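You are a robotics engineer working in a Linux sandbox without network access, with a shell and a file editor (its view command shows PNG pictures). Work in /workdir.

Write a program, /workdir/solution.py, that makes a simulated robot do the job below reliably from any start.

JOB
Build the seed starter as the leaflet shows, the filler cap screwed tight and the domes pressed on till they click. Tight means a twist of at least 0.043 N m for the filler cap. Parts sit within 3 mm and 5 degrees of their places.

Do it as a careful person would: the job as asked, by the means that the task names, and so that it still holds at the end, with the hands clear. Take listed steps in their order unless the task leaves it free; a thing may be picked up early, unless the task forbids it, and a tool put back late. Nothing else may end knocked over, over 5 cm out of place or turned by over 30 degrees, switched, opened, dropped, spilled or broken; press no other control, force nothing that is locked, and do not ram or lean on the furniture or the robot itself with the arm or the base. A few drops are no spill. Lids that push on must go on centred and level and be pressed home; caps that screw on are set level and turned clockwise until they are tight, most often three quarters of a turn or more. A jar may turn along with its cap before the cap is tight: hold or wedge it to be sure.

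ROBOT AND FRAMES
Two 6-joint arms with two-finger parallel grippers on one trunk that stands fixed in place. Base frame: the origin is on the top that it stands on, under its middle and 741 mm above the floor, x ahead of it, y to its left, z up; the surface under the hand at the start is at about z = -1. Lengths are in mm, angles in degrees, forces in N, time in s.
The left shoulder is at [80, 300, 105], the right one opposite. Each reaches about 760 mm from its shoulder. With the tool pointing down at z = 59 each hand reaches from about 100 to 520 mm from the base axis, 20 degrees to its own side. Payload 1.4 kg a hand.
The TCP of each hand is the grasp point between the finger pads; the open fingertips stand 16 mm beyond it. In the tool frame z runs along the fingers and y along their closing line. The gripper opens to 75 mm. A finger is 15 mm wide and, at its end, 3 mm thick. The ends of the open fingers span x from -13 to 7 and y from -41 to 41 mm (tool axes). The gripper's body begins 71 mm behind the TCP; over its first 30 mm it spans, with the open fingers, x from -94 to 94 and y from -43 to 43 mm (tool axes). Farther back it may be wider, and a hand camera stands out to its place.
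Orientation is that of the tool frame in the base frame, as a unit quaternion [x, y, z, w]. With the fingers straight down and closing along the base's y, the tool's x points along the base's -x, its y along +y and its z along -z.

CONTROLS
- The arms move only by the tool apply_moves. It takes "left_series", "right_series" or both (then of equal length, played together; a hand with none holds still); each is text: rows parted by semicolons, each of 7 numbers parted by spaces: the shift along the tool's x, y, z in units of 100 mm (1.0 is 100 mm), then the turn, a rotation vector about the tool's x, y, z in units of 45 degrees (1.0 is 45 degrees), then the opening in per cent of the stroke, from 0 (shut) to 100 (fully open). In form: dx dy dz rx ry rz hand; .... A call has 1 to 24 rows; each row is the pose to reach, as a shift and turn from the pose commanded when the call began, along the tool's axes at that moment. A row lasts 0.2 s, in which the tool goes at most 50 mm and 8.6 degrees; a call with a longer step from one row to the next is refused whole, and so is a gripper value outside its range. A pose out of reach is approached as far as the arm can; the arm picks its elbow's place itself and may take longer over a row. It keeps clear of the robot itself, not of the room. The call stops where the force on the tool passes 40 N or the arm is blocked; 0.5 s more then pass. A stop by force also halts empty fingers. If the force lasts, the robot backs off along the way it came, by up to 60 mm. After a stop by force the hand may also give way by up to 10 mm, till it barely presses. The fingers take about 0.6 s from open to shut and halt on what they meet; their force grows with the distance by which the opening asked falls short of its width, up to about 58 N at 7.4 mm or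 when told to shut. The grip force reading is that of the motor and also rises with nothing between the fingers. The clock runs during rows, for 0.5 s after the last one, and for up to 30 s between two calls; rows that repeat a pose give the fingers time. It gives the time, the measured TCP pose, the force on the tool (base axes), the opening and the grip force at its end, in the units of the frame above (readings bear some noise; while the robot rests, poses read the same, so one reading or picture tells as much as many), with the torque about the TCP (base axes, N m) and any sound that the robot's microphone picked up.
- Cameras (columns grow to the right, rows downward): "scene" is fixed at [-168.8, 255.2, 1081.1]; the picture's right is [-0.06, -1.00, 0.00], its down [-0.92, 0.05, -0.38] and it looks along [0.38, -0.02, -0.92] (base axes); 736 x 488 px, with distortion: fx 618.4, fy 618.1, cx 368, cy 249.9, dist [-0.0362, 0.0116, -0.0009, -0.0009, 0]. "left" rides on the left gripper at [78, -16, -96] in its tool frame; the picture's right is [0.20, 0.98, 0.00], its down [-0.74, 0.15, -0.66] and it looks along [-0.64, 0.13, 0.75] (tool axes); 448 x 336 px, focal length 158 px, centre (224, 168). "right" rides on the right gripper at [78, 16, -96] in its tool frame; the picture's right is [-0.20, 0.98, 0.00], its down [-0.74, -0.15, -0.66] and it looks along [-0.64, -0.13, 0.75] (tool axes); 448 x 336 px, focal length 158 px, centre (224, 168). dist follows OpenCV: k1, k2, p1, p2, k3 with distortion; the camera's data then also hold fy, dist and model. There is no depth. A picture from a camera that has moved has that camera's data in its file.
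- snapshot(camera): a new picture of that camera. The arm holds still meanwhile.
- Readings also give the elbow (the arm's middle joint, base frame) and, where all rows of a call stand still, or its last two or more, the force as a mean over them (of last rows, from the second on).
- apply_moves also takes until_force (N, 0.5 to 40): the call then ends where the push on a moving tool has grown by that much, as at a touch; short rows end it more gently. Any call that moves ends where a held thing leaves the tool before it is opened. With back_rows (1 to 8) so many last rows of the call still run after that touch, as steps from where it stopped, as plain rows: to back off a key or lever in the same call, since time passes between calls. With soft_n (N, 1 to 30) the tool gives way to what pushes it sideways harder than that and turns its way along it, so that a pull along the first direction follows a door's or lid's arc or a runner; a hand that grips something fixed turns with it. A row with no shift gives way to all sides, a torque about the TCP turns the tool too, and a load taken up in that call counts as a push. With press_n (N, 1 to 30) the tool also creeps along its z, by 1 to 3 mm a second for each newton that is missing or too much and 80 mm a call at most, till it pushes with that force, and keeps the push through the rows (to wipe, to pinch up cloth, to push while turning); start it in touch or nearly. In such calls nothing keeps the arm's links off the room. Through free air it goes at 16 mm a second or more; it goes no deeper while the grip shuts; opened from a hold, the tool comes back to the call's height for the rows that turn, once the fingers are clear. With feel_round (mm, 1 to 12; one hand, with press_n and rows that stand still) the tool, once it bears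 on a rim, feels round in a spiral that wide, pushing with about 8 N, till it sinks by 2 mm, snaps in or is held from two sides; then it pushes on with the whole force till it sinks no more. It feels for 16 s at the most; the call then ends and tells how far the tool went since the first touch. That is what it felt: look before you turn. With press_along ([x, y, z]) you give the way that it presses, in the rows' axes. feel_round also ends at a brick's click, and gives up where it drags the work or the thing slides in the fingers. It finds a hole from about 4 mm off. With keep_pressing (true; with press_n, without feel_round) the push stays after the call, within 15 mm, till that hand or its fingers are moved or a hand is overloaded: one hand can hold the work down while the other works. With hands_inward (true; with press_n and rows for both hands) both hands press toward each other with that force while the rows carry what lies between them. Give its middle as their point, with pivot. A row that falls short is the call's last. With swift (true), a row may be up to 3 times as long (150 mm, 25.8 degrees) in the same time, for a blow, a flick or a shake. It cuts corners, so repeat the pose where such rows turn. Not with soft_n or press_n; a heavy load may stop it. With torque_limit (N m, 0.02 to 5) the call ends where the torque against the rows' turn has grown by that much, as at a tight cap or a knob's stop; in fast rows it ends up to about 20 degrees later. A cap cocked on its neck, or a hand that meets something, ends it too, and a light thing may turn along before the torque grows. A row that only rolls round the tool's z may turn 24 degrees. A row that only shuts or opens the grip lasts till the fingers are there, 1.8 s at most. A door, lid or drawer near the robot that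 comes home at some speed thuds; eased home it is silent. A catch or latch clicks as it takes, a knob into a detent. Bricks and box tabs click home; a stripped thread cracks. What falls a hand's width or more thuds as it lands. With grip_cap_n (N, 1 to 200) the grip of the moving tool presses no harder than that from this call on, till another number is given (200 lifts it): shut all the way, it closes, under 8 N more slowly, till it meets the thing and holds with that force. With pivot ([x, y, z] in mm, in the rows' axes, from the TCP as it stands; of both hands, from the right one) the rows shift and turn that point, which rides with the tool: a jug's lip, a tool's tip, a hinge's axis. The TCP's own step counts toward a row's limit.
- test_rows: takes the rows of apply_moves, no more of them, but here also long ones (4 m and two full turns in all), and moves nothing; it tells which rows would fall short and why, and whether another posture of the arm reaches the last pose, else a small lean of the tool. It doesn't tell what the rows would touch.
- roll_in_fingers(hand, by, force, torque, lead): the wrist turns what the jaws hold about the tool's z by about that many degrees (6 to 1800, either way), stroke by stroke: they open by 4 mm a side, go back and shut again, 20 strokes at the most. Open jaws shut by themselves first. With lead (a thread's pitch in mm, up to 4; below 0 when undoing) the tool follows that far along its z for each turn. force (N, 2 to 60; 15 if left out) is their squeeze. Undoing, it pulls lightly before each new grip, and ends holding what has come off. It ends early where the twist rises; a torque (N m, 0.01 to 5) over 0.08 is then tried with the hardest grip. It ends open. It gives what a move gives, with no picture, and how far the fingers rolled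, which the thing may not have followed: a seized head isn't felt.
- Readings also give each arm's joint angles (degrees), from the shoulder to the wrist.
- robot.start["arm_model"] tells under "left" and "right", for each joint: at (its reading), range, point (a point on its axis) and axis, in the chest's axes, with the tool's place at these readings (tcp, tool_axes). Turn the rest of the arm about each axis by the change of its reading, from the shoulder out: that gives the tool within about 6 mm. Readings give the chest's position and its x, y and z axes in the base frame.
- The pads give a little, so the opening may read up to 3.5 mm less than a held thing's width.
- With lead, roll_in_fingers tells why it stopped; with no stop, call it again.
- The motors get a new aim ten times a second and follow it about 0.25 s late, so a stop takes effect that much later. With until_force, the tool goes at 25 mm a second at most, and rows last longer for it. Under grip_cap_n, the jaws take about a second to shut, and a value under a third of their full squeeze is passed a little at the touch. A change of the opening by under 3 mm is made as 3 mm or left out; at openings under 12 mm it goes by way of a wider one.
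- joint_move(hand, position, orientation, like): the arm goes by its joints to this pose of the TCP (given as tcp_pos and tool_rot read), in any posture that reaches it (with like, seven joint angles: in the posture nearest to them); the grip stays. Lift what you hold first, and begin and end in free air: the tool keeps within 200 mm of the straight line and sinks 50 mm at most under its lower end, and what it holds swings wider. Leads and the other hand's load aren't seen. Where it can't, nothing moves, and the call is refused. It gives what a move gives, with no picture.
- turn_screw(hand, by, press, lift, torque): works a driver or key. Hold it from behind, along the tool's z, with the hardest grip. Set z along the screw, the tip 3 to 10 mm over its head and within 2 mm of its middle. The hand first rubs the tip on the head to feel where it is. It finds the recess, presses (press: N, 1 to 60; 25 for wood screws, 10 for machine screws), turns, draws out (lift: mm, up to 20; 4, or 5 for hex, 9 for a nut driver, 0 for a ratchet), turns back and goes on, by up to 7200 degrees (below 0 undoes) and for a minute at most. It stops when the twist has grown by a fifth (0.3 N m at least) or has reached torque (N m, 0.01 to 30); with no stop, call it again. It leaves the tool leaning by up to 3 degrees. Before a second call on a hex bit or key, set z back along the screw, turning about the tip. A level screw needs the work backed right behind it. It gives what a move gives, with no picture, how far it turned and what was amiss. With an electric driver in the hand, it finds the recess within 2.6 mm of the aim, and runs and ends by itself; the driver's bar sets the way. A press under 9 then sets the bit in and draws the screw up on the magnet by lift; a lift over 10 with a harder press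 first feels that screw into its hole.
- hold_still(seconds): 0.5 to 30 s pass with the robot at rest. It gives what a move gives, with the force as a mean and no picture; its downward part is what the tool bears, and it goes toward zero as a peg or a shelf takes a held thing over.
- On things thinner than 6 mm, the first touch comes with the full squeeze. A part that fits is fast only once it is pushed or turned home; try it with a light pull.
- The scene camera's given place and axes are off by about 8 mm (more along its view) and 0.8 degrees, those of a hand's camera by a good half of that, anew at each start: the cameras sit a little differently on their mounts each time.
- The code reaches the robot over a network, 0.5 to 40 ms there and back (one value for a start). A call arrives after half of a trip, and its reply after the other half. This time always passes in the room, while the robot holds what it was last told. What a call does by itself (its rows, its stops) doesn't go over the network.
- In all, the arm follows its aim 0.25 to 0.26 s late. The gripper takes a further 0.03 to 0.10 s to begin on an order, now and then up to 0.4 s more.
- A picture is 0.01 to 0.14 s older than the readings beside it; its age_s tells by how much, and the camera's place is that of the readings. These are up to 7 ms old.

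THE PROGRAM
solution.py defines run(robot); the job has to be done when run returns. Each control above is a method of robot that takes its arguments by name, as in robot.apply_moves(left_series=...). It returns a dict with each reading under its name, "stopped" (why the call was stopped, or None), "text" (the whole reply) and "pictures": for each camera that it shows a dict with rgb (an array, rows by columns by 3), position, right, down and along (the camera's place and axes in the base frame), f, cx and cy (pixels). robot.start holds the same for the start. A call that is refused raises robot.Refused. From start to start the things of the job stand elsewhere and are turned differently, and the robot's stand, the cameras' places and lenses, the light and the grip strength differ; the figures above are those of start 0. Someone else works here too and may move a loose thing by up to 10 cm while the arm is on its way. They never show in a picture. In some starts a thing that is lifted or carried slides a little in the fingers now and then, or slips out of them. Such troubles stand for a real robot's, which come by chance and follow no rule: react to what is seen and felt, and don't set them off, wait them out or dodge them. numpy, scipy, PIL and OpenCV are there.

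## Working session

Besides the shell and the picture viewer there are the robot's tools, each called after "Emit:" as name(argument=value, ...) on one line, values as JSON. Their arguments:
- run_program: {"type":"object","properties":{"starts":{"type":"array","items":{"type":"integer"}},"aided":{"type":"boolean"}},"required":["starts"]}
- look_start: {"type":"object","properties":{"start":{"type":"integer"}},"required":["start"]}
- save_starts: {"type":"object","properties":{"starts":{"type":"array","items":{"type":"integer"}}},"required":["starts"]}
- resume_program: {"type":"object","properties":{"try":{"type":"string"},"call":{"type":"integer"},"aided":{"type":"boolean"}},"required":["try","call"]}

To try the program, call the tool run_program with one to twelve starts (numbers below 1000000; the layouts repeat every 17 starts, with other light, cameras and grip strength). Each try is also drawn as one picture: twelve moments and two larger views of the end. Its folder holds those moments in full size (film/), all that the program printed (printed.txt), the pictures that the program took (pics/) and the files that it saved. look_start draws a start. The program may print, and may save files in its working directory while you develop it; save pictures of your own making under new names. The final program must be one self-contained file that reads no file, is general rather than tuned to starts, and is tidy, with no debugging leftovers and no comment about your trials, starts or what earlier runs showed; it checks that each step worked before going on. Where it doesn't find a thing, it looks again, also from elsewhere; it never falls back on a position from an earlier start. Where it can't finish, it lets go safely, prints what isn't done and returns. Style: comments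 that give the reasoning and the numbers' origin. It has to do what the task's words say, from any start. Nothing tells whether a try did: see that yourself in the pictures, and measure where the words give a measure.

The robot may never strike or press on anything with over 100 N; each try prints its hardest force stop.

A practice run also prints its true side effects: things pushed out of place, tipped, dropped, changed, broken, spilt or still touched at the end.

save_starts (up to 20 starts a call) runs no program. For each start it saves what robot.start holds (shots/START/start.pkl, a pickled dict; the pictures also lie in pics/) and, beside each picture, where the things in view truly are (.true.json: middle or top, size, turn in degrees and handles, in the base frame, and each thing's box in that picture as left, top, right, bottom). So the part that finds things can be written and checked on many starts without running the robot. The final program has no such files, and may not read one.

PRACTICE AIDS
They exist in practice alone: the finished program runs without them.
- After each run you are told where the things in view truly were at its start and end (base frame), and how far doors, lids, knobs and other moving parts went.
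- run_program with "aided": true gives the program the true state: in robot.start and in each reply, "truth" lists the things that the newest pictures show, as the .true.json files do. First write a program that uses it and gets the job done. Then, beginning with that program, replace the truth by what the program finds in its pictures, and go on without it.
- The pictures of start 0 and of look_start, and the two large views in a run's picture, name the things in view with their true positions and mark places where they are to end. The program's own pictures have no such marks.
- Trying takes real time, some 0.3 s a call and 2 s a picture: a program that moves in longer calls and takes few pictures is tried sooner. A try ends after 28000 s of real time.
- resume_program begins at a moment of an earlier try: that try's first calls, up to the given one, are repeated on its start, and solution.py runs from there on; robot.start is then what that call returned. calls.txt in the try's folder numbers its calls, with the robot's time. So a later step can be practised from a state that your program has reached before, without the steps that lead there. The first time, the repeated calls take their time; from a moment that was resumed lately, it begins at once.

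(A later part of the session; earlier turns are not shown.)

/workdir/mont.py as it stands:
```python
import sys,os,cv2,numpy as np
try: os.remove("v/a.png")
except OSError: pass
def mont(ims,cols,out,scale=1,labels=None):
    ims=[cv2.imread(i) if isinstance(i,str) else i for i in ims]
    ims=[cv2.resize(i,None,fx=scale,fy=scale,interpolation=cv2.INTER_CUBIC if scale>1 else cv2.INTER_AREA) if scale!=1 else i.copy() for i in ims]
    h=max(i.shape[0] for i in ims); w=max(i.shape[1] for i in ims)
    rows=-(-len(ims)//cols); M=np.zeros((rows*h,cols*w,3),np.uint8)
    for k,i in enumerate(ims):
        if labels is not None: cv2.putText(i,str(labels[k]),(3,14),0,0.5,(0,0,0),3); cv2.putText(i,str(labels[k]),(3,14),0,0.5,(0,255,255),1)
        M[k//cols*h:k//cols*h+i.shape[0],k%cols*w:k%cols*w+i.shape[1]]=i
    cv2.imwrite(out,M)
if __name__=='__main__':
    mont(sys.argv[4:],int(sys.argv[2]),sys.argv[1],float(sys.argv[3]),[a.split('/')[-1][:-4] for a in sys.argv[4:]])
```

Emit:
run_program(starts=[65,66,67,68,69,70,71,72,73,74], aided=false)

```text
start 65: the program ran to its end; ended at 781 s after 436 calls; force stops 0; side effects: none; picture: runs/046_start65/film.png
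truly, at the start (base frame, mm): pod deck middle [202.0, 342.0, 22.0], turned -94.0 degrees; yellow pod basket middle [176.0, 163.0, 35.0], turned -94.0 degrees; peat pellet middle [269.0, 155.0, 35.0], turned -94.0 degrees; purple pod basket middle [171.0, 98.0, 35.0], turned -94.0 degrees; peat pellet middle [264.0, 91.0, 35.0], turned -94.0 degrees; orange pod basket middle [166.0, 34.0, 35.0], turned -94.0 degrees; peat pellet middle [259.0, 27.0, 35.0], turned -94.0 degrees; lamp mast middle [399.0, 513.0, 104.0], turned -94.0 degrees; lamp head middle [309.0, 612.0, 20.0], turned 176.0 degrees; filler cap middle [292.0, 522.0, 14.0], turned -94.0 degrees; pod dome middle [361.0, 148.0, 22.0], turned -94.0 degrees; pod dome middle [356.0, 84.0, 22.0], turned -94.0 degrees; pod dome middle [351.0, 19.0, 22.0], turned -94.0 degrees; planter tank middle [353.0, 330.0, 43.0], turned -94.0 degrees; guest tray leaflet middle [518.0, -236.0, 130.0], turned -94.0 degrees; seed starter leaflet middle [554.0, 368.0, 130.0], turned -94.0 degrees
truly, at the end (base frame, mm): pod deck middle [341.0, 331.0, 89.0], turned -94.0 degrees; yellow pod basket middle [346.0, 418.0, 72.0], turned 11.0 degrees; peat pellet middle [347.0, 418.0, 78.0], turned -37.0 degrees; purple pod basket middle [342.0, 357.0, 72.0], turned 27.0 degrees; peat pellet middle [343.0, 357.0, 78.0], turned -36.0 degrees; orange pod basket middle [338.0, 295.0, 72.0], turned 24.0 degrees; peat pellet middle [337.0, 295.0, 78.0], turned -50.0 degrees; lamp mast middle [405.0, 327.0, 134.0], turned -94.0 degrees; lamp head middle [366.0, 330.0, 220.0], turned -94.0 degrees; filler cap middle [333.0, 238.0, 100.0], turned 69.0 degrees; pod dome middle [346.0, 418.0, 109.0], turned 44.0 degrees; pod dome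 middle [342.0, 357.0, 109.0], turned -50.0 degrees; pod dome middle [338.0, 295.0, 109.0], turned 24.0 degrees; guest tray leaflet middle [518.0, -236.0, 130.0], turned -94.0 degrees; linen napkin middle [268.0, -186.0, 14.0], its own corners [[291.0, -173.0, -2.0], [300.0, -272.0, 1.0], [321.0, -268.0, 19.0], [291.0, -54.0, -2.0]], 28% lying open; planter tank middle [353.0, 330.0, 43.0], turned -94.0 degrees
The seed starter is built.

start 66: the program ran to its end; ended at 912 s after 509 calls; force stops 0; side effects: none; picture: runs/046_start66/film.png
truly, at the start (base frame, mm): mini pump middle [223.0, 526.0, 39.0], turned -92.0 degrees; pod deck middle [227.0, 342.0, 24.0], turned -92.0 degrees; yellow pod basket middle [208.0, 164.0, 37.0], turned -92.0 degrees; peat pellet middle [300.0, 160.0, 37.0], turned -92.0 degrees; purple pod basket middle [206.0, 100.0, 37.0], turned -92.0 degrees; peat pellet middle [298.0, 96.0, 37.0], turned -92.0 degrees; orange pod basket middle [203.0, 36.0, 37.0], turned -92.0 degrees; peat pellet middle [295.0, 33.0, 37.0], turned -92.0 degrees; lamp mast middle [416.0, 518.0, 105.0], turned -92.0 degrees; lamp head middle [323.0, 612.0, 22.0], turned 178.0 degrees; filler cap middle [310.0, 523.0, 16.0], turned -92.0 degrees; pod dome middle [392.0, 156.0, 24.0], turned -92.0 degrees; pod dome middle [390.0, 93.0, 24.0], turned -92.0 degrees; pod dome middle [387.0, 29.0, 24.0], turned -92.0 degrees; planter tank middle [377.0, 336.0, 45.0], turned -92.0 degrees; potting board middle [312.0, 339.0, 24.0], turned -92.0 degrees
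truly, at the end (base frame, mm): pod deck middle [365.0, 336.0, 90.0], turned -93.0 degrees; yellow pod basket middle [369.0, 420.0, 74.0], turned -17.0 degrees; peat pellet middle [368.0, 420.0, 79.0], turned -30.0 degrees; purple pod basket middle [367.0, 362.0, 74.0], turned 29.0 degrees; peat pellet middle [368.0, 362.0, 79.0], turned -30.0 degrees; orange pod basket middle [363.0, 300.0, 74.0], turned 13.0 degrees; peat pellet middle [362.0, 300.0, 79.0], turned -48.0 degrees; lamp mast middle [429.0, 334.0, 134.0], turned -92.0 degrees; lamp head middle [390.0, 335.0, 220.0], turned -92.0 degrees; filler cap middle [361.0, 244.0, 101.0], turned 30.0 degrees; pod dome middle [369.0, 420.0, 110.0], turned 40.0 degrees; pod dome middle [367.0, 362.0, 110.0], turned 75.0 degrees; pod dome middle [363.0, 300.0, 110.0], turned -49.0 degrees; guest tray leaflet middle [559.0, -222.0, 132.0], turned -92.0 degrees; linen napkin middle [313.0, -183.0, 16.0], its own corners [[335.0, -170.0, 0.0], [348.0, -268.0, 3.0], [369.0, -263.0, 21.0], [331.0, -51.0, 0.0]], 28% lying open; planter tank middle [377.0, 336.0, 45.0], turned -92.0 degrees
deck: the deck does not come to rest at its depth
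The seed starter is built.

start 67: the program ran to its end; ended at 1070 s after 607 calls; force stops 0; side effects: none; picture: runs/046_start67/film.png
truly, at the start (base frame, mm): mini pump middle [200.0, 587.0, 35.0], turned -87.0 degrees; pod deck middle [220.0, 399.0, 19.0], turned -87.0 degrees; yellow pod basket middle [217.0, 215.0, 33.0], turned -87.0 degrees; peat pellet middle [311.0, 219.0, 32.0], turned -87.0 degrees; peat pellet middle [314.0, 154.0, 32.0], turned -87.0 degrees; peat pellet middle [317.0, 89.0, 32.0], turned -87.0 degrees; lamp mast middle [398.0, 596.0, 103.0], turned -87.0 degrees; lamp head middle [295.0, 684.0, 17.0], turned -177.0 degrees; filler cap middle [289.0, 591.0, 11.0], turned -87.0 degrees; pod dome middle [405.0, 224.0, 19.0], turned -87.0 degrees; pod dome middle [408.0, 158.0, 19.0], turned -87.0 degrees; pod dome middle [411.0, 93.0, 19.0], turned -87.0 degrees; planter tank middle [374.0, 406.0, 40.0], turned -87.0 degrees; potting board middle [308.0, 403.0, 20.0], turned -87.0 degrees; seed starter leaflet middle [578.0, 378.0, 127.0], turned -90.0 degrees; linen napkin middle [352.0, -117.0, 11.0], its own corners [[373.0, -101.0, -5.0], [395.0, -198.0, -3.0], [415.0, -192.0, 15.0], [359.0, 17.0, -5.0]], 28% lying open
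truly, at the end (base frame, mm): pod deck middle [362.0, 405.0, 87.0], turned -87.0 degrees; yellow pod basket middle [358.0, 491.0, 70.0], turned -13.0 degrees; peat pellet middle [359.0, 491.0, 76.0], turned -43.0 degrees; purple pod basket middle [361.0, 431.0, 70.0], turned 37.0 degrees; peat pellet middle [362.0, 431.0, 76.0], turned -50.0 degrees; orange pod basket middle [363.0, 369.0, 70.0], turned 33.0 degrees; peat pellet middle [362.0, 370.0, 76.0], turned -29.0 degrees; lamp mast middle [427.0, 408.0, 132.0], turned -87.0 degrees; lamp head middle [387.0, 407.0, 220.0], turned -87.0 degrees; filler cap middle [366.0, 311.0, 98.0], turned 48.0 degrees; pod dome middle [358.0, 491.0, 107.0], turned 47.0 degrees; pod dome middle [361.0, 431.0, 107.0], turned -59.0 degrees; pod dome middle [363.0, 369.0, 107.0], turned 35.0 degrees; linen napkin middle [352.0, -117.0, 11.0], its own corners [[373.0, -101.0, -5.0], [395.0, -198.0, -3.0], [415.0, -192.0, 15.0], [359.0, 17.0, -5.0]], 28% lying open; guest tray leaflet middle [601.0, -134.0, 127.0], turned -87.0 degrees; planter tank middle [374.0, 406.0, 40.0], turned -87.0 degrees
pump: the pump does not go in
pump: the pump does not come to rest at its depth
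The seed starter is built.

start 68: the program ran to its end; ended at 986 s after 559 calls; force stops 0; side effects: none; picture: runs/046_start68/film.png
truly, at the start (base frame, mm): mini pump middle [218.0, 509.0, 38.0], turned -94.0 degrees; pod deck middle [216.0, 327.0, 23.0], turned -94.0 degrees; yellow pod basket middle [192.0, 152.0, 36.0], turned -94.0 degrees; peat pellet middle [282.0, 145.0, 35.0], turned -94.0 degrees; purple pod basket middle [187.0, 89.0, 36.0], turned -94.0 degrees; peat pellet middle [278.0, 82.0, 35.0], turned -94.0 degrees; orange pod basket middle [183.0, 26.0, 36.0], turned -94.0 degrees; peat pellet middle [273.0, 20.0, 35.0], turned -94.0 degrees; lamp mast middle [409.0, 495.0, 103.0], turned -94.0 degrees; lamp head middle [320.0, 591.0, 21.0], turned 176.0 degrees; filler cap middle [304.0, 503.0, 15.0], turned -94.0 degrees; pod dome middle [373.0, 139.0, 22.0], turned -94.0 degrees; pod dome middle [368.0, 76.0, 22.0], turned -94.0 degrees; pod dome middle [363.0, 13.0, 22.0], turned -94.0 degrees; planter tank middle [364.0, 316.0, 43.0], turned -94.0 degrees; guest tray leaflet middle [527.0, -247.0, 132.0], turned -94.0 degrees
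truly, at the end (base frame, mm): pod deck middle [352.0, 317.0, 88.0], turned -94.0 degrees; yellow pod basket middle [358.0, 401.0, 72.0], turned -24.0 degrees; peat pellet middle [358.0, 401.0, 77.0], turned -50.0 degrees; purple pod basket middle [354.0, 341.0, 72.0], turned 26.0 degrees; peat pellet middle [354.0, 340.0, 77.0], turned -37.0 degrees; orange pod basket middle [350.0, 282.0, 72.0], turned 26.0 degrees; peat pellet middle [350.0, 282.0, 77.0], turned -45.0 degrees; lamp mast middle [415.0, 312.0, 132.0], turned -94.0 degrees; lamp head middle [377.0, 315.0, 216.0], turned -94.0 degrees; filler cap middle [345.0, 226.0, 99.0], turned -82.0 degrees; pod dome middle [358.0, 401.0, 107.0], turned 37.0 degrees; pod dome middle [354.0, 341.0, 107.0], turned -65.0 degrees; pod dome middle [350.0, 282.0, 107.0], turned -80.0 degrees; guest tray leaflet middle [527.0, -247.0, 132.0], turned -94.0 degrees; linen napkin middle [283.0, -200.0, 16.0], its own corners [[305.0, -188.0, 0.0], [315.0, -286.0, 2.0], [336.0, -282.0, 20.0], [305.0, -69.0, 0.0]], 28% lying open; planter tank middle [364.0, 316.0, 43.0], turned -94.0 degrees
deck: it has slipped from the fingers
The seed starter is built.

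start 69: the program ran to its end; ended at 795 s after 445 calls; force stops 0; side effects: none; picture: runs/046_start69/film.png
truly, at the start (base frame, mm): mini pump middle [202.0, 606.0, 39.0], turned -87.0 degrees; pod deck middle [222.0, 422.0, 23.0], turned -87.0 degrees; yellow pod basket middle [219.0, 241.0, 36.0], turned -87.0 degrees; peat pellet middle [311.0, 245.0, 36.0], turned -87.0 degrees; purple pod basket middle [222.0, 177.0, 36.0], turned -87.0 degrees; peat pellet middle [314.0, 181.0, 36.0], turned -87.0 degrees; peat pellet middle [317.0, 117.0, 36.0], turned -87.0 degrees; lamp mast middle [397.0, 615.0, 105.0], turned -87.0 degrees; lamp head middle [295.0, 702.0, 21.0], turned -177.0 degrees; filler cap middle [289.0, 610.0, 15.0], turned -87.0 degrees; pod dome middle [404.0, 250.0, 23.0], turned -87.0 degrees; pod dome middle [407.0, 185.0, 23.0], turned -87.0 degrees; pod dome middle [410.0, 121.0, 23.0], turned -87.0 degrees; planter tank middle [373.0, 429.0, 44.0], turned -87.0 degrees; potting board middle [308.0, 426.0, 24.0], turned -87.0 degrees; seed starter leaflet middle [588.0, 374.0, 132.0], turned -87.0 degrees
truly, at the end (base frame, mm): pod deck middle [361.0, 428.0, 90.0], turned -88.0 degrees; yellow pod basket middle [356.0, 513.0, 74.0], turned -133.0 degrees; peat pellet middle [356.0, 512.0, 79.0], turned -41.0 degrees; purple pod basket middle [360.0, 453.0, 74.0], turned 32.0 degrees; peat pellet middle [359.0, 453.0, 79.0], turned -28.0 degrees; orange pod basket middle [362.0, 394.0, 74.0], turned 18.0 degrees; peat pellet middle [362.0, 395.0, 79.0], turned -26.0 degrees; lamp mast middle [425.0, 431.0, 135.0], turned -87.0 degrees; lamp head middle [386.0, 429.0, 220.0], turned -87.0 degrees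; filler cap middle [365.0, 336.0, 101.0], turned 69.0 degrees; pod dome middle [356.0, 513.0, 110.0], turned 81.0 degrees; pod dome middle [360.0, 453.0, 110.0], turned 77.0 degrees; pod dome middle [362.0, 394.0, 110.0], turned 15.0 degrees; linen napkin middle [353.0, -94.0, 16.0], its own corners [[374.0, -79.0, -1.0], [395.0, -175.0, 2.0], [415.0, -169.0, 20.0], [359.0, 40.0, -1.0]], 28% lying open; potting board middle [308.0, 426.0, 24.0], turned -87.0 degrees; guest tray leaflet middle [602.0, -111.0, 132.0], turned -87.0 degrees
The seed starter is built.

start 70: the program ran to its end; ended at 750 s after 413 calls; force stops 0; side effects: none; picture: runs/046_start70/film.png
truly, at the start (base frame, mm): mini pump middle [179.0, 608.0, 35.0], turned -86.0 degrees; pod deck middle [205.0, 419.0, 19.0], turned -86.0 degrees; yellow pod basket middle [207.0, 234.0, 32.0], turned -86.0 degrees; peat pellet middle [302.0, 241.0, 32.0], turned -86.0 degrees; purple pod basket middle [212.0, 168.0, 32.0], turned -86.0 degrees; peat pellet middle [307.0, 175.0, 32.0], turned -86.0 degrees; orange pod basket middle [217.0, 102.0, 32.0], turned -86.0 degrees; peat pellet middle [312.0, 109.0, 32.0], turned -86.0 degrees; lamp mast middle [379.0, 623.0, 103.0], turned -86.0 degrees; lamp head middle [272.0, 708.0, 17.0], turned -176.0 degrees; filler cap middle [269.0, 615.0, 10.0], turned -86.0 degrees; pod dome middle [397.0, 248.0, 18.0], turned -86.0 degrees; pod dome middle [401.0, 182.0, 18.0], turned -86.0 degrees; pod dome middle [406.0, 116.0, 18.0], turned -86.0 degrees; planter tank middle [360.0, 431.0, 40.0], turned -86.0 degrees; potting board middle [293.0, 426.0, 19.0], turned -86.0 degrees
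truly, at the end (base frame, mm): pod deck middle [348.0, 430.0, 87.0], turned -86.0 degrees; yellow pod basket middle [342.0, 518.0, 70.0], turned -69.0 degrees; peat pellet middle [342.0, 518.0, 76.0], turned -39.0 degrees; purple pod basket middle [346.0, 456.0, 70.0], turned 64.0 degrees; peat pellet middle [346.0, 457.0, 76.0], turned -30.0 degrees; orange pod basket middle [351.0, 393.0, 70.0], turned 43.0 degrees; peat pellet middle [352.0, 393.0, 76.0], turned -23.0 degrees; lamp mast middle [413.0, 435.0, 133.0], turned -86.0 degrees; lamp head middle [373.0, 432.0, 221.0], turned -86.0 degrees; filler cap middle [355.0, 335.0, 98.0], turned 53.0 degrees; pod dome middle [342.0, 518.0, 107.0], turned 82.0 degrees; pod dome middle [346.0, 456.0, 107.0], turned 32.0 degrees; pod dome middle [351.0, 393.0, 107.0], turned 4.0 degrees; linen napkin middle [353.0, -92.0, 10.0], its own corners [[373.0, -76.0, -6.0], [397.0, -173.0, -3.0], [417.0, -166.0, 15.0], [356.0, 41.0, -6.0]], 28% lying open; guest tray leaflet middle [602.0, -103.0, 126.0], turned -86.0 degrees; planter tank middle [360.0, 431.0, 40.0], turned -86.0 degrees
The seed starter is built.

start 71: the program ran to its end; ended at 822 s after 387 calls; force stops 0; side effects: none; picture: runs/046_start71/film.png
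truly, at the start (base frame, mm): mini pump middle [167.0, 602.0, 30.0], turned -83.0 degrees; pod deck middle [200.0, 425.0, 15.0], turned -83.0 degrees; yellow pod basket middle [210.0, 249.0, 28.0], turned -83.0 degrees; peat pellet middle [300.0, 260.0, 27.0], turned -83.0 degrees; purple pod basket middle [218.0, 187.0, 28.0], turned -83.0 degrees; peat pellet middle [307.0, 198.0, 27.0], turned -83.0 degrees; peat pellet middle [315.0, 136.0, 27.0], turned -83.0 degrees; lamp mast middle [356.0, 625.0, 95.0], turned -83.0 degrees; lamp head middle [251.0, 702.0, 13.0], turned -173.0 degrees; filler cap middle [252.0, 613.0, 7.0], turned -83.0 degrees; pod dome middle [389.0, 271.0, 14.0], turned -83.0 degrees; pod dome middle [397.0, 209.0, 14.0], turned -83.0 degrees; pod dome middle [404.0, 147.0, 14.0], turned -83.0 degrees; planter tank middle [346.0, 443.0, 35.0], turned -83.0 degrees; potting board middle [283.0, 435.0, 15.0], turned -83.0 degrees; seed starter leaflet middle [557.0, 442.0, 124.0], turned -83.0 degrees
truly, at the end (base frame, mm): mini pump middle [345.0, 358.0, 36.0], turned -83.0 degrees; pod deck middle [437.0, 459.0, 40.0], turned -78.0 degrees; yellow pod basket middle [451.0, 545.0, 33.0], turned 91.0 degrees; peat pellet middle [300.0, 260.0, 27.0], turned -83.0 degrees; purple pod basket middle [218.0, 187.0, 28.0], turned -83.0 degrees; peat pellet middle [307.0, 198.0, 27.0], turned -83.0 degrees; orange pod basket middle [225.0, 125.0, 28.0], turned -83.0 degrees; peat pellet middle [315.0, 136.0, 27.0], turned -83.0 degrees; lamp mast middle [356.0, 625.0, 95.0], turned -83.0 degrees; lamp head middle [251.0, 702.0, 13.0], turned -173.0 degrees; filler cap middle [464.0, 373.0, 46.0], turned -63.0 degrees; pod dome middle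 [389.0, 271.0, 14.0], turned -83.0 degrees; pod dome middle [397.0, 209.0, 14.0], turned -83.0 degrees; pod dome middle [404.0, 147.0, 14.0], turned -83.0 degrees; linen napkin middle [367.0, -80.0, 8.0], its own corners [[387.0, -63.0, -8.0], [415.0, -158.0, -6.0], [435.0, -150.0, 12.0], [364.0, 54.0, -8.0]], 28% lying open; guest tray leaflet middle [616.0, -79.0, 124.0], turned -83.0 degrees
yellow basket: the tank is not where it was
yellow basket: the yellow basket is not where it was
yellow basket: the tank is not where it was
yellow basket: the yellow basket is not where it was
yellow basket: there is no way to take the yellow basket
yellow basket: there is no way to take the yellow basket
yellow basket: there is no way to take the yellow basket
yellow basket: there is no way to take the yellow basket
Not fitted: yellow basket, purple basket, orange basket, pellet 1, pellet 2, pellet 3, dome 1, dome 2, dome 3, mast, lamp

start 72: the program ran to its end; ended at 775 s after 438 calls; force stops 0; side effects: none; picture: runs/046_start72/film.png
truly, at the start (base frame, mm): mini pump middle [256.0, 523.0, 35.0], turned -96.0 degrees; pod deck middle [247.0, 333.0, 19.0], turned -96.0 degrees; yellow pod basket middle [215.0, 152.0, 33.0], turned -96.0 degrees; peat pellet middle [309.0, 142.0, 32.0], turned -96.0 degrees; purple pod basket middle [208.0, 87.0, 33.0], turned -96.0 degrees; peat pellet middle [302.0, 76.0, 32.0], turned -96.0 degrees; orange pod basket middle [201.0, 21.0, 33.0], turned -96.0 degrees; peat pellet middle [295.0, 11.0, 32.0], turned -96.0 degrees; lamp mast middle [453.0, 501.0, 103.0], turned -96.0 degrees; lamp head middle [365.0, 604.0, 17.0], turned 174.0 degrees; filler cap middle [345.0, 513.0, 11.0], turned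 -96.0 degrees; pod dome middle [403.0, 131.0, 19.0], turned -96.0 degrees; pod dome middle [396.0, 66.0, 19.0], turned -96.0 degrees; pod dome middle [389.0, 1.0, 19.0], turned -96.0 degrees; planter tank middle [400.0, 317.0, 41.0], turned -96.0 degrees; potting board middle [334.0, 324.0, 20.0], turned -96.0 degrees
truly, at the end (base frame, mm): pod deck middle [388.0, 318.0, 87.0], turned -96.0 degrees; yellow pod basket middle [398.0, 404.0, 71.0], turned -23.0 degrees; peat pellet middle [397.0, 404.0, 76.0], turned -36.0 degrees; purple pod basket middle [392.0, 344.0, 71.0], turned 24.0 degrees; peat pellet middle [392.0, 345.0, 76.0], turned -56.0 degrees; orange pod basket middle [384.0, 283.0, 71.0], turned 23.0 degrees; peat pellet middle [383.0, 283.0, 76.0], turned -50.0 degrees; lamp mast middle [453.0, 311.0, 133.0], turned -96.0 degrees; lamp head middle [413.0, 316.0, 221.0], turned -96.0 degrees; filler cap middle [378.0, 224.0, 99.0], turned -23.0 degrees; pod dome middle [398.0, 404.0, 108.0], turned 36.0 degrees; pod dome middle [392.0, 344.0, 108.0], turned 23.0 degrees; pod dome middle [384.0, 283.0, 108.0], turned -111.0 degrees; guest tray leaflet middle [541.0, -252.0, 127.0], turned -96.0 degrees; linen napkin middle [298.0, -196.0, 11.0], its own corners [[321.0, -185.0, -5.0], [327.0, -283.0, -3.0], [348.0, -280.0, 15.0], [325.0, -66.0, -5.0]], 28% lying open; planter tank middle [400.0, 317.0, 41.0], turned -96.0 degrees
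The seed starter is built.

start 73: the program ran to its end; ended at 784 s after 437 calls; force stops 0; side effects: none; picture: runs/046_start73/film.png
truly, at the start (base frame, mm): mini pump middle [147.0, 551.0, 38.0], turned -85.0 degrees; pod deck middle [173.0, 371.0, 23.0], turned -85.0 degrees; yellow pod basket middle [177.0, 194.0, 36.0], turned -85.0 degrees; peat pellet middle [267.0, 202.0, 35.0], turned -85.0 degrees; purple pod basket middle [182.0, 131.0, 36.0], turned -85.0 degrees; peat pellet middle [273.0, 139.0, 35.0], turned -85.0 degrees; orange pod basket middle [188.0, 69.0, 36.0], turned -85.0 degrees; peat pellet middle [278.0, 76.0, 35.0], turned -85.0 degrees; lamp mast middle [337.0, 567.0, 103.0], turned -85.0 degrees; lamp head middle [234.0, 648.0, 21.0], turned -175.0 degrees; pod dome middle [358.0, 209.0, 22.0], turned -85.0 degrees; pod dome middle [363.0, 147.0, 22.0], turned -85.0 degrees; pod dome middle [368.0, 84.0, 22.0], turned -85.0 degrees; planter tank middle [321.0, 384.0, 43.0], turned -85.0 degrees; seed starter leaflet middle [521.0, 427.0, 132.0], turned -85.0 degrees; potting board middle [257.0, 378.0, 23.0], turned -85.0 degrees
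truly, at the end (base frame, mm): pod deck middle [309.0, 383.0, 88.0], turned -85.0 degrees; yellow pod basket middle [301.0, 465.0, 72.0], turned 50.0 degrees; purple pod basket middle [307.0, 407.0, 72.0], turned 34.0 degrees; orange pod basket middle [313.0, 347.0, 72.0], turned 50.0 degrees; lamp mast middle [372.0, 388.0, 132.0], turned -85.0 degrees; lamp head middle [333.0, 385.0, 216.0], turned -85.0 degrees; filler cap middle [317.0, 292.0, 99.0], turned 112.0 degrees; pod dome middle [301.0, 465.0, 108.0], turned 48.0 degrees; pod dome middle [307.0, 407.0, 108.0], turned 65.0 degrees; pod dome middle [313.0, 347.0, 108.0], turned -70.0 degrees; linen napkin middle [322.0, -139.0, 16.0], its own corners [[342.0, -123.0, 0.0], [367.0, -219.0, 2.0], [388.0, -212.0, 20.0], [324.0, -6.0, 0.0]], 28% lying open; guest tray leaflet middle [571.0, -147.0, 132.0], turned -85.0 degrees; planter tank middle [321.0, 384.0, 43.0], turned -85.0 degrees; potting board middle [257.0, 378.0, 23.0], turned -85.0 degrees; blue shorts middle [137.0, 965.0, 25.0], its own corners (two of the hem, then the upper outer ends) [[58.0, 987.0, 0.0], [233.0, 1010.0, 0.0], [126.0, 960.0, 20.0], [114.0, 989.0, 27.0]], the middle of its top edge [62.0, 1000.0, 24.0], 21% lying open; seed starter leaflet middle [521.0, 427.0, 132.0], turned -85.0 degrees
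The seed starter is built.

start 74: the program ran to its end; ended at 839 s after 449 calls; force stops 0; side effects: none; picture: runs/046_start74/film.png
truly, at the start (base frame, mm): pod deck middle [215.0, 346.0, 17.0], turned -91.0 degrees; yellow pod basket middle [201.0, 173.0, 30.0], turned -91.0 degrees; peat pellet middle [290.0, 172.0, 29.0], turned -91.0 degrees; purple pod basket middle [200.0, 111.0, 30.0], turned -91.0 degrees; peat pellet middle [289.0, 110.0, 29.0], turned -91.0 degrees; orange pod basket middle [199.0, 50.0, 30.0], turned -91.0 degrees; peat pellet middle [288.0, 48.0, 29.0], turned -91.0 degrees; lamp mast middle [394.0, 521.0, 96.0], turned -91.0 degrees; lamp head middle [302.0, 610.0, 15.0], turned 179.0 degrees; filler cap middle [291.0, 523.0, 9.0], turned -91.0 degrees; pod dome middle [379.0, 170.0, 17.0], turned -91.0 degrees; pod dome middle [378.0, 108.0, 17.0], turned -91.0 degrees; pod dome middle [377.0, 47.0, 17.0], turned -91.0 degrees; planter tank middle [360.0, 344.0, 37.0], turned -91.0 degrees; potting board middle [298.0, 345.0, 18.0], turned -91.0 degrees; guest tray leaflet middle [558.0, -209.0, 126.0], turned -91.0 degrees
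truly, at the end (base frame, mm): pod deck middle [349.0, 344.0, 81.0], turned -91.0 degrees; yellow pod basket middle [350.0, 426.0, 65.0], turned -1.0 degrees; peat pellet middle [349.0, 425.0, 70.0], turned -26.0 degrees; purple pod basket middle [349.0, 369.0, 65.0], turned 31.0 degrees; peat pellet middle [349.0, 369.0, 70.0], turned -38.0 degrees; orange pod basket middle [349.0, 310.0, 65.0], turned 29.0 degrees; peat pellet middle [349.0, 310.0, 70.0], turned -45.0 degrees; lamp mast middle [410.0, 343.0, 124.0], turned -91.0 degrees; lamp head middle [373.0, 343.0, 206.0], turned -91.0 degrees; filler cap middle [347.0, 255.0, 92.0], turned 31.0 degrees; pod dome middle [350.0, 426.0, 100.0], turned 105.0 degrees; pod dome middle [349.0, 369.0, 100.0], turned -61.0 degrees; pod dome middle [349.0, 310.0, 100.0], turned 11.0 degrees; guest tray leaflet middle [558.0, -209.0, 126.0], turned -91.0 degrees; linen napkin middle [311.0, -177.0, 10.0], its own corners [[332.0, -163.0, -6.0], [348.0, -261.0, -3.0], [368.0, -255.0, 15.0], [325.0, -44.0, -6.0]], 28% lying open; planter tank middle [360.0, 344.0, 37.0], turned -91.0 degrees
deck: the deck is not where it was
The seed starter is built.
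```

```bash
cd /workdir && cmp solution.py src_v46/final.txt && echo same && wc -l solution.py && ls runs/046_start71 && cat runs/046_start71/printed.txt && wc -l runs/046_start71/calls.txt && ls runs/046_start71/pics | wc -l
```

```text
same
2079 solution.py
calls.txt
film
film.png
pics
printed.txt
solution.py
yellow basket: the tank is not where it was
yellow basket: the yellow basket is not where it was
yellow basket: the tank is not where it was
yellow basket: the yellow basket is not where it was
yellow basket: there is no way to take the yellow basket
yellow basket: there is no way to take the yellow basket
yellow basket: there is no way to take the yellow basket
yellow basket: there is no way to take the yellow basket
Not fitted: yellow basket, purple basket, orange basket, pellet 1, pellet 2, pellet 3, dome 1, dome 2, dome 3, mast, lamp
387 runs/046_start71/calls.txt
242
```

View /workdir/runs/046_start71/film.png

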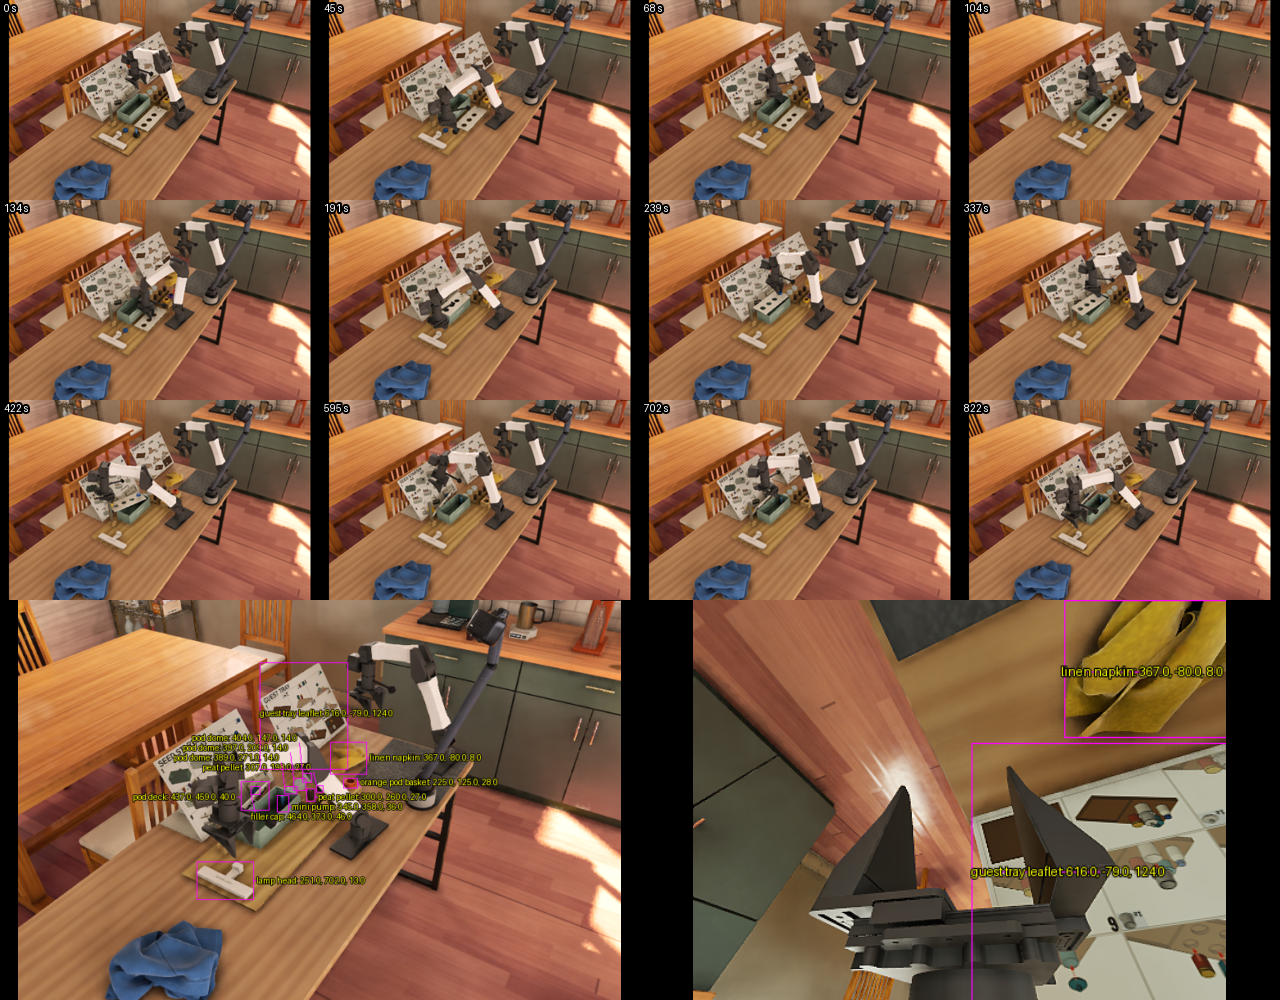

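```bash
cd /workdir && ls runs/046_start71/film && cut -c1-220 runs/046_start71/calls.txt | sed -n 1,5p && grep -n -E "" runs/046_start71/calls.txt | awk -F: '$1>=165 && $1<=250' | cut -c1-200; cat ov.py
```

```text
00_0s.png
01_45s.png
02_68s.png
03_104s.png
04_134s.png
05_191s.png
06_239s.png
07_337s.png
08_422s.png
09_595s.png
10_702s.png
11_822s.png
1 0.8 s joint_move
2 2.6 s apply_moves
3 2.6 s snapshot
4 8.1 s apply_moves
5 8.1 s snapshot
165:165 270.2 s apply_moves
166:166 272.9 s apply_moves
167:167 275.1 s apply_moves
168:168 277.2 s apply_moves
169:169 279.4 s apply_moves
170:170 280.5 s apply_moves
171:171 281.6 s apply_moves
172:172 281.6 s snapshot
173:173 287.5 s apply_moves
174:174 288.6 s apply_moves
175:175 288.6 s snapshot
176:176 290.3 s apply_moves
177:177 292.2 s apply_moves
178:178 294.3 s apply_moves
179:179 296.4 s apply_moves
180:180 298.6 s apply_moves
181:181 300.7 s apply_moves
182:182 301.9 s apply_moves
183:183 303.2 s apply_moves
184:184 303.2 s snapshot
185:185 309.2 s apply_moves
186:186 310.1 s apply_moves
187:187 310.1 s snapshot
188:188 311.8 s apply_moves
189:189 313.7 s apply_moves
190:190 315.8 s apply_moves
191:191 318.0 s apply_moves
192:192 320.1 s apply_moves
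193:193 322.2 s apply_moves
194:194 323.4 s apply_moves
195:195 324.5 s apply_moves
196:196 324.5 s snapshot
197:197 330.4 s apply_moves
198:198 331.3 s apply_moves
199:199 331.4 s snapshot
200:200 333.0 s apply_moves
201:201 334.9 s apply_moves
202:202 337.1 s apply_moves
203:203 339.2 s apply_moves
204:204 341.3 s apply_moves
205:205 343.5 s apply_moves
206:206 344.6 s apply_moves
207:207 345.9 s apply_moves
208:208 345.9 s snapshot
209:209 349.2 s apply_moves
210:210 353.4 s apply_moves
211:211 353.5 s snapshot
212:212 356.1 s apply_moves
213:213 356.1 s snapshot
214:214 358.8 s apply_moves
215:215 360.5 s apply_moves
216:216 362.6 s apply_moves
217:217 365.8 s apply_moves
218:218 365.8 s snapshot
219:219 371.9 s apply_moves
220:220 373.3 s apply_moves
221:221 373.3 s snapshot
222:222 377.1 s apply_moves
223:223 380.2 s apply_moves
224:224 380.2 s snapshot
225:225 387.9 s apply_moves
226:226 387.9 s snapshot
227:227 396.7 s apply_moves
228:228 396.7 s snapshot
229:229 400.2 s apply_moves
230:230 400.2 s snapshot
231:231 402.5 s apply_moves
232:232 404.4 s apply_moves
233:233 404.4 s snapshot
234:234 406.9 s apply_moves
235:235 409.5 s apply_moves
236:236 409.5 s snapshot
237:237 411.1 s apply_moves
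238:238 413.1 s apply_moves
239:239 413.1 s snapshot
240:240 415.5 s apply_moves
241:241 417.8 s apply_moves
242:242 417.9 s snapshot
243:243 420.1 s apply_moves
244:244 422.0 s apply_moves
245:245 422.0 s snapshot
246:246 424.4 s apply_moves
247:247 426.9 s apply_moves
248:248 427.0 s snapshot
249:249 429.2 s apply_moves
250:250 431.1 s apply_moves
"""ov.py RUN n n n [-z scale] [-c x0,y0,x1,y1] [-raw] [-k cols]: overlays of looks"""
import sys,glob,pickle,cv2,numpy as np
from mont import mont
def load(run): return pickle.load(open(glob.glob(f'runs/{run}*/log.pkl' if '_' not in run else f'runs/{run}/log.pkl')[0],'rb'))
if __name__=='__main__':
    a=sys.argv[1:]
    def opt(k,d):
        if k in a: i=a.index(k); v=a[i+1]; del a[i:i+2]; return v
        return d
    z=float(opt('-z',1)); c=list(map(int,opt('-c','0,0,448,336').split(','))); raw='-raw' in a and not a.remove('-raw')
    cols=int(opt('-k',max(1,int(1400/((c[2]-c[0])*z)))))
    V=[x for x in load(a[0])[1] if x['name']=='snapshot']; ims=[]; ns=[]
    for n in a[1:]: ns+=list(range(int(n.split('-')[0]),int(n.split('-')[-1])+1))
    ns=[n for n in ns if n<=len(V)]
    for n in ns:
        x=V[n-1]; im=list(x['o']['pictures'].values())[0]['rgb'][::-1,::-1,::-1][c[1]:c[3],c[0]:c[2]]
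        im=cv2.resize(np.ascontiguousarray(im),None,fx=z,fy=z,interpolation=cv2.INTER_CUBIC)
        im=np.clip(255*(im/255.)**0.8,0,255).astype('u1')
        if 'px' in x and not raw:
            for p,s in zip((np.array([447,335])-x['px']-c[:2]+.5)*z-.5,x['state']):
                if abs(p).max()<3000: cv2.circle(im,tuple(np.round(p).astype(int).tolist()),int(z>=3),[(0,0,255),(0,255,0),(255,0,255),(255,255,0)][s],-1)
        ims.append(im)
    mont(ims,min(cols,len(ims)),'v/a.png',1,ns)
```

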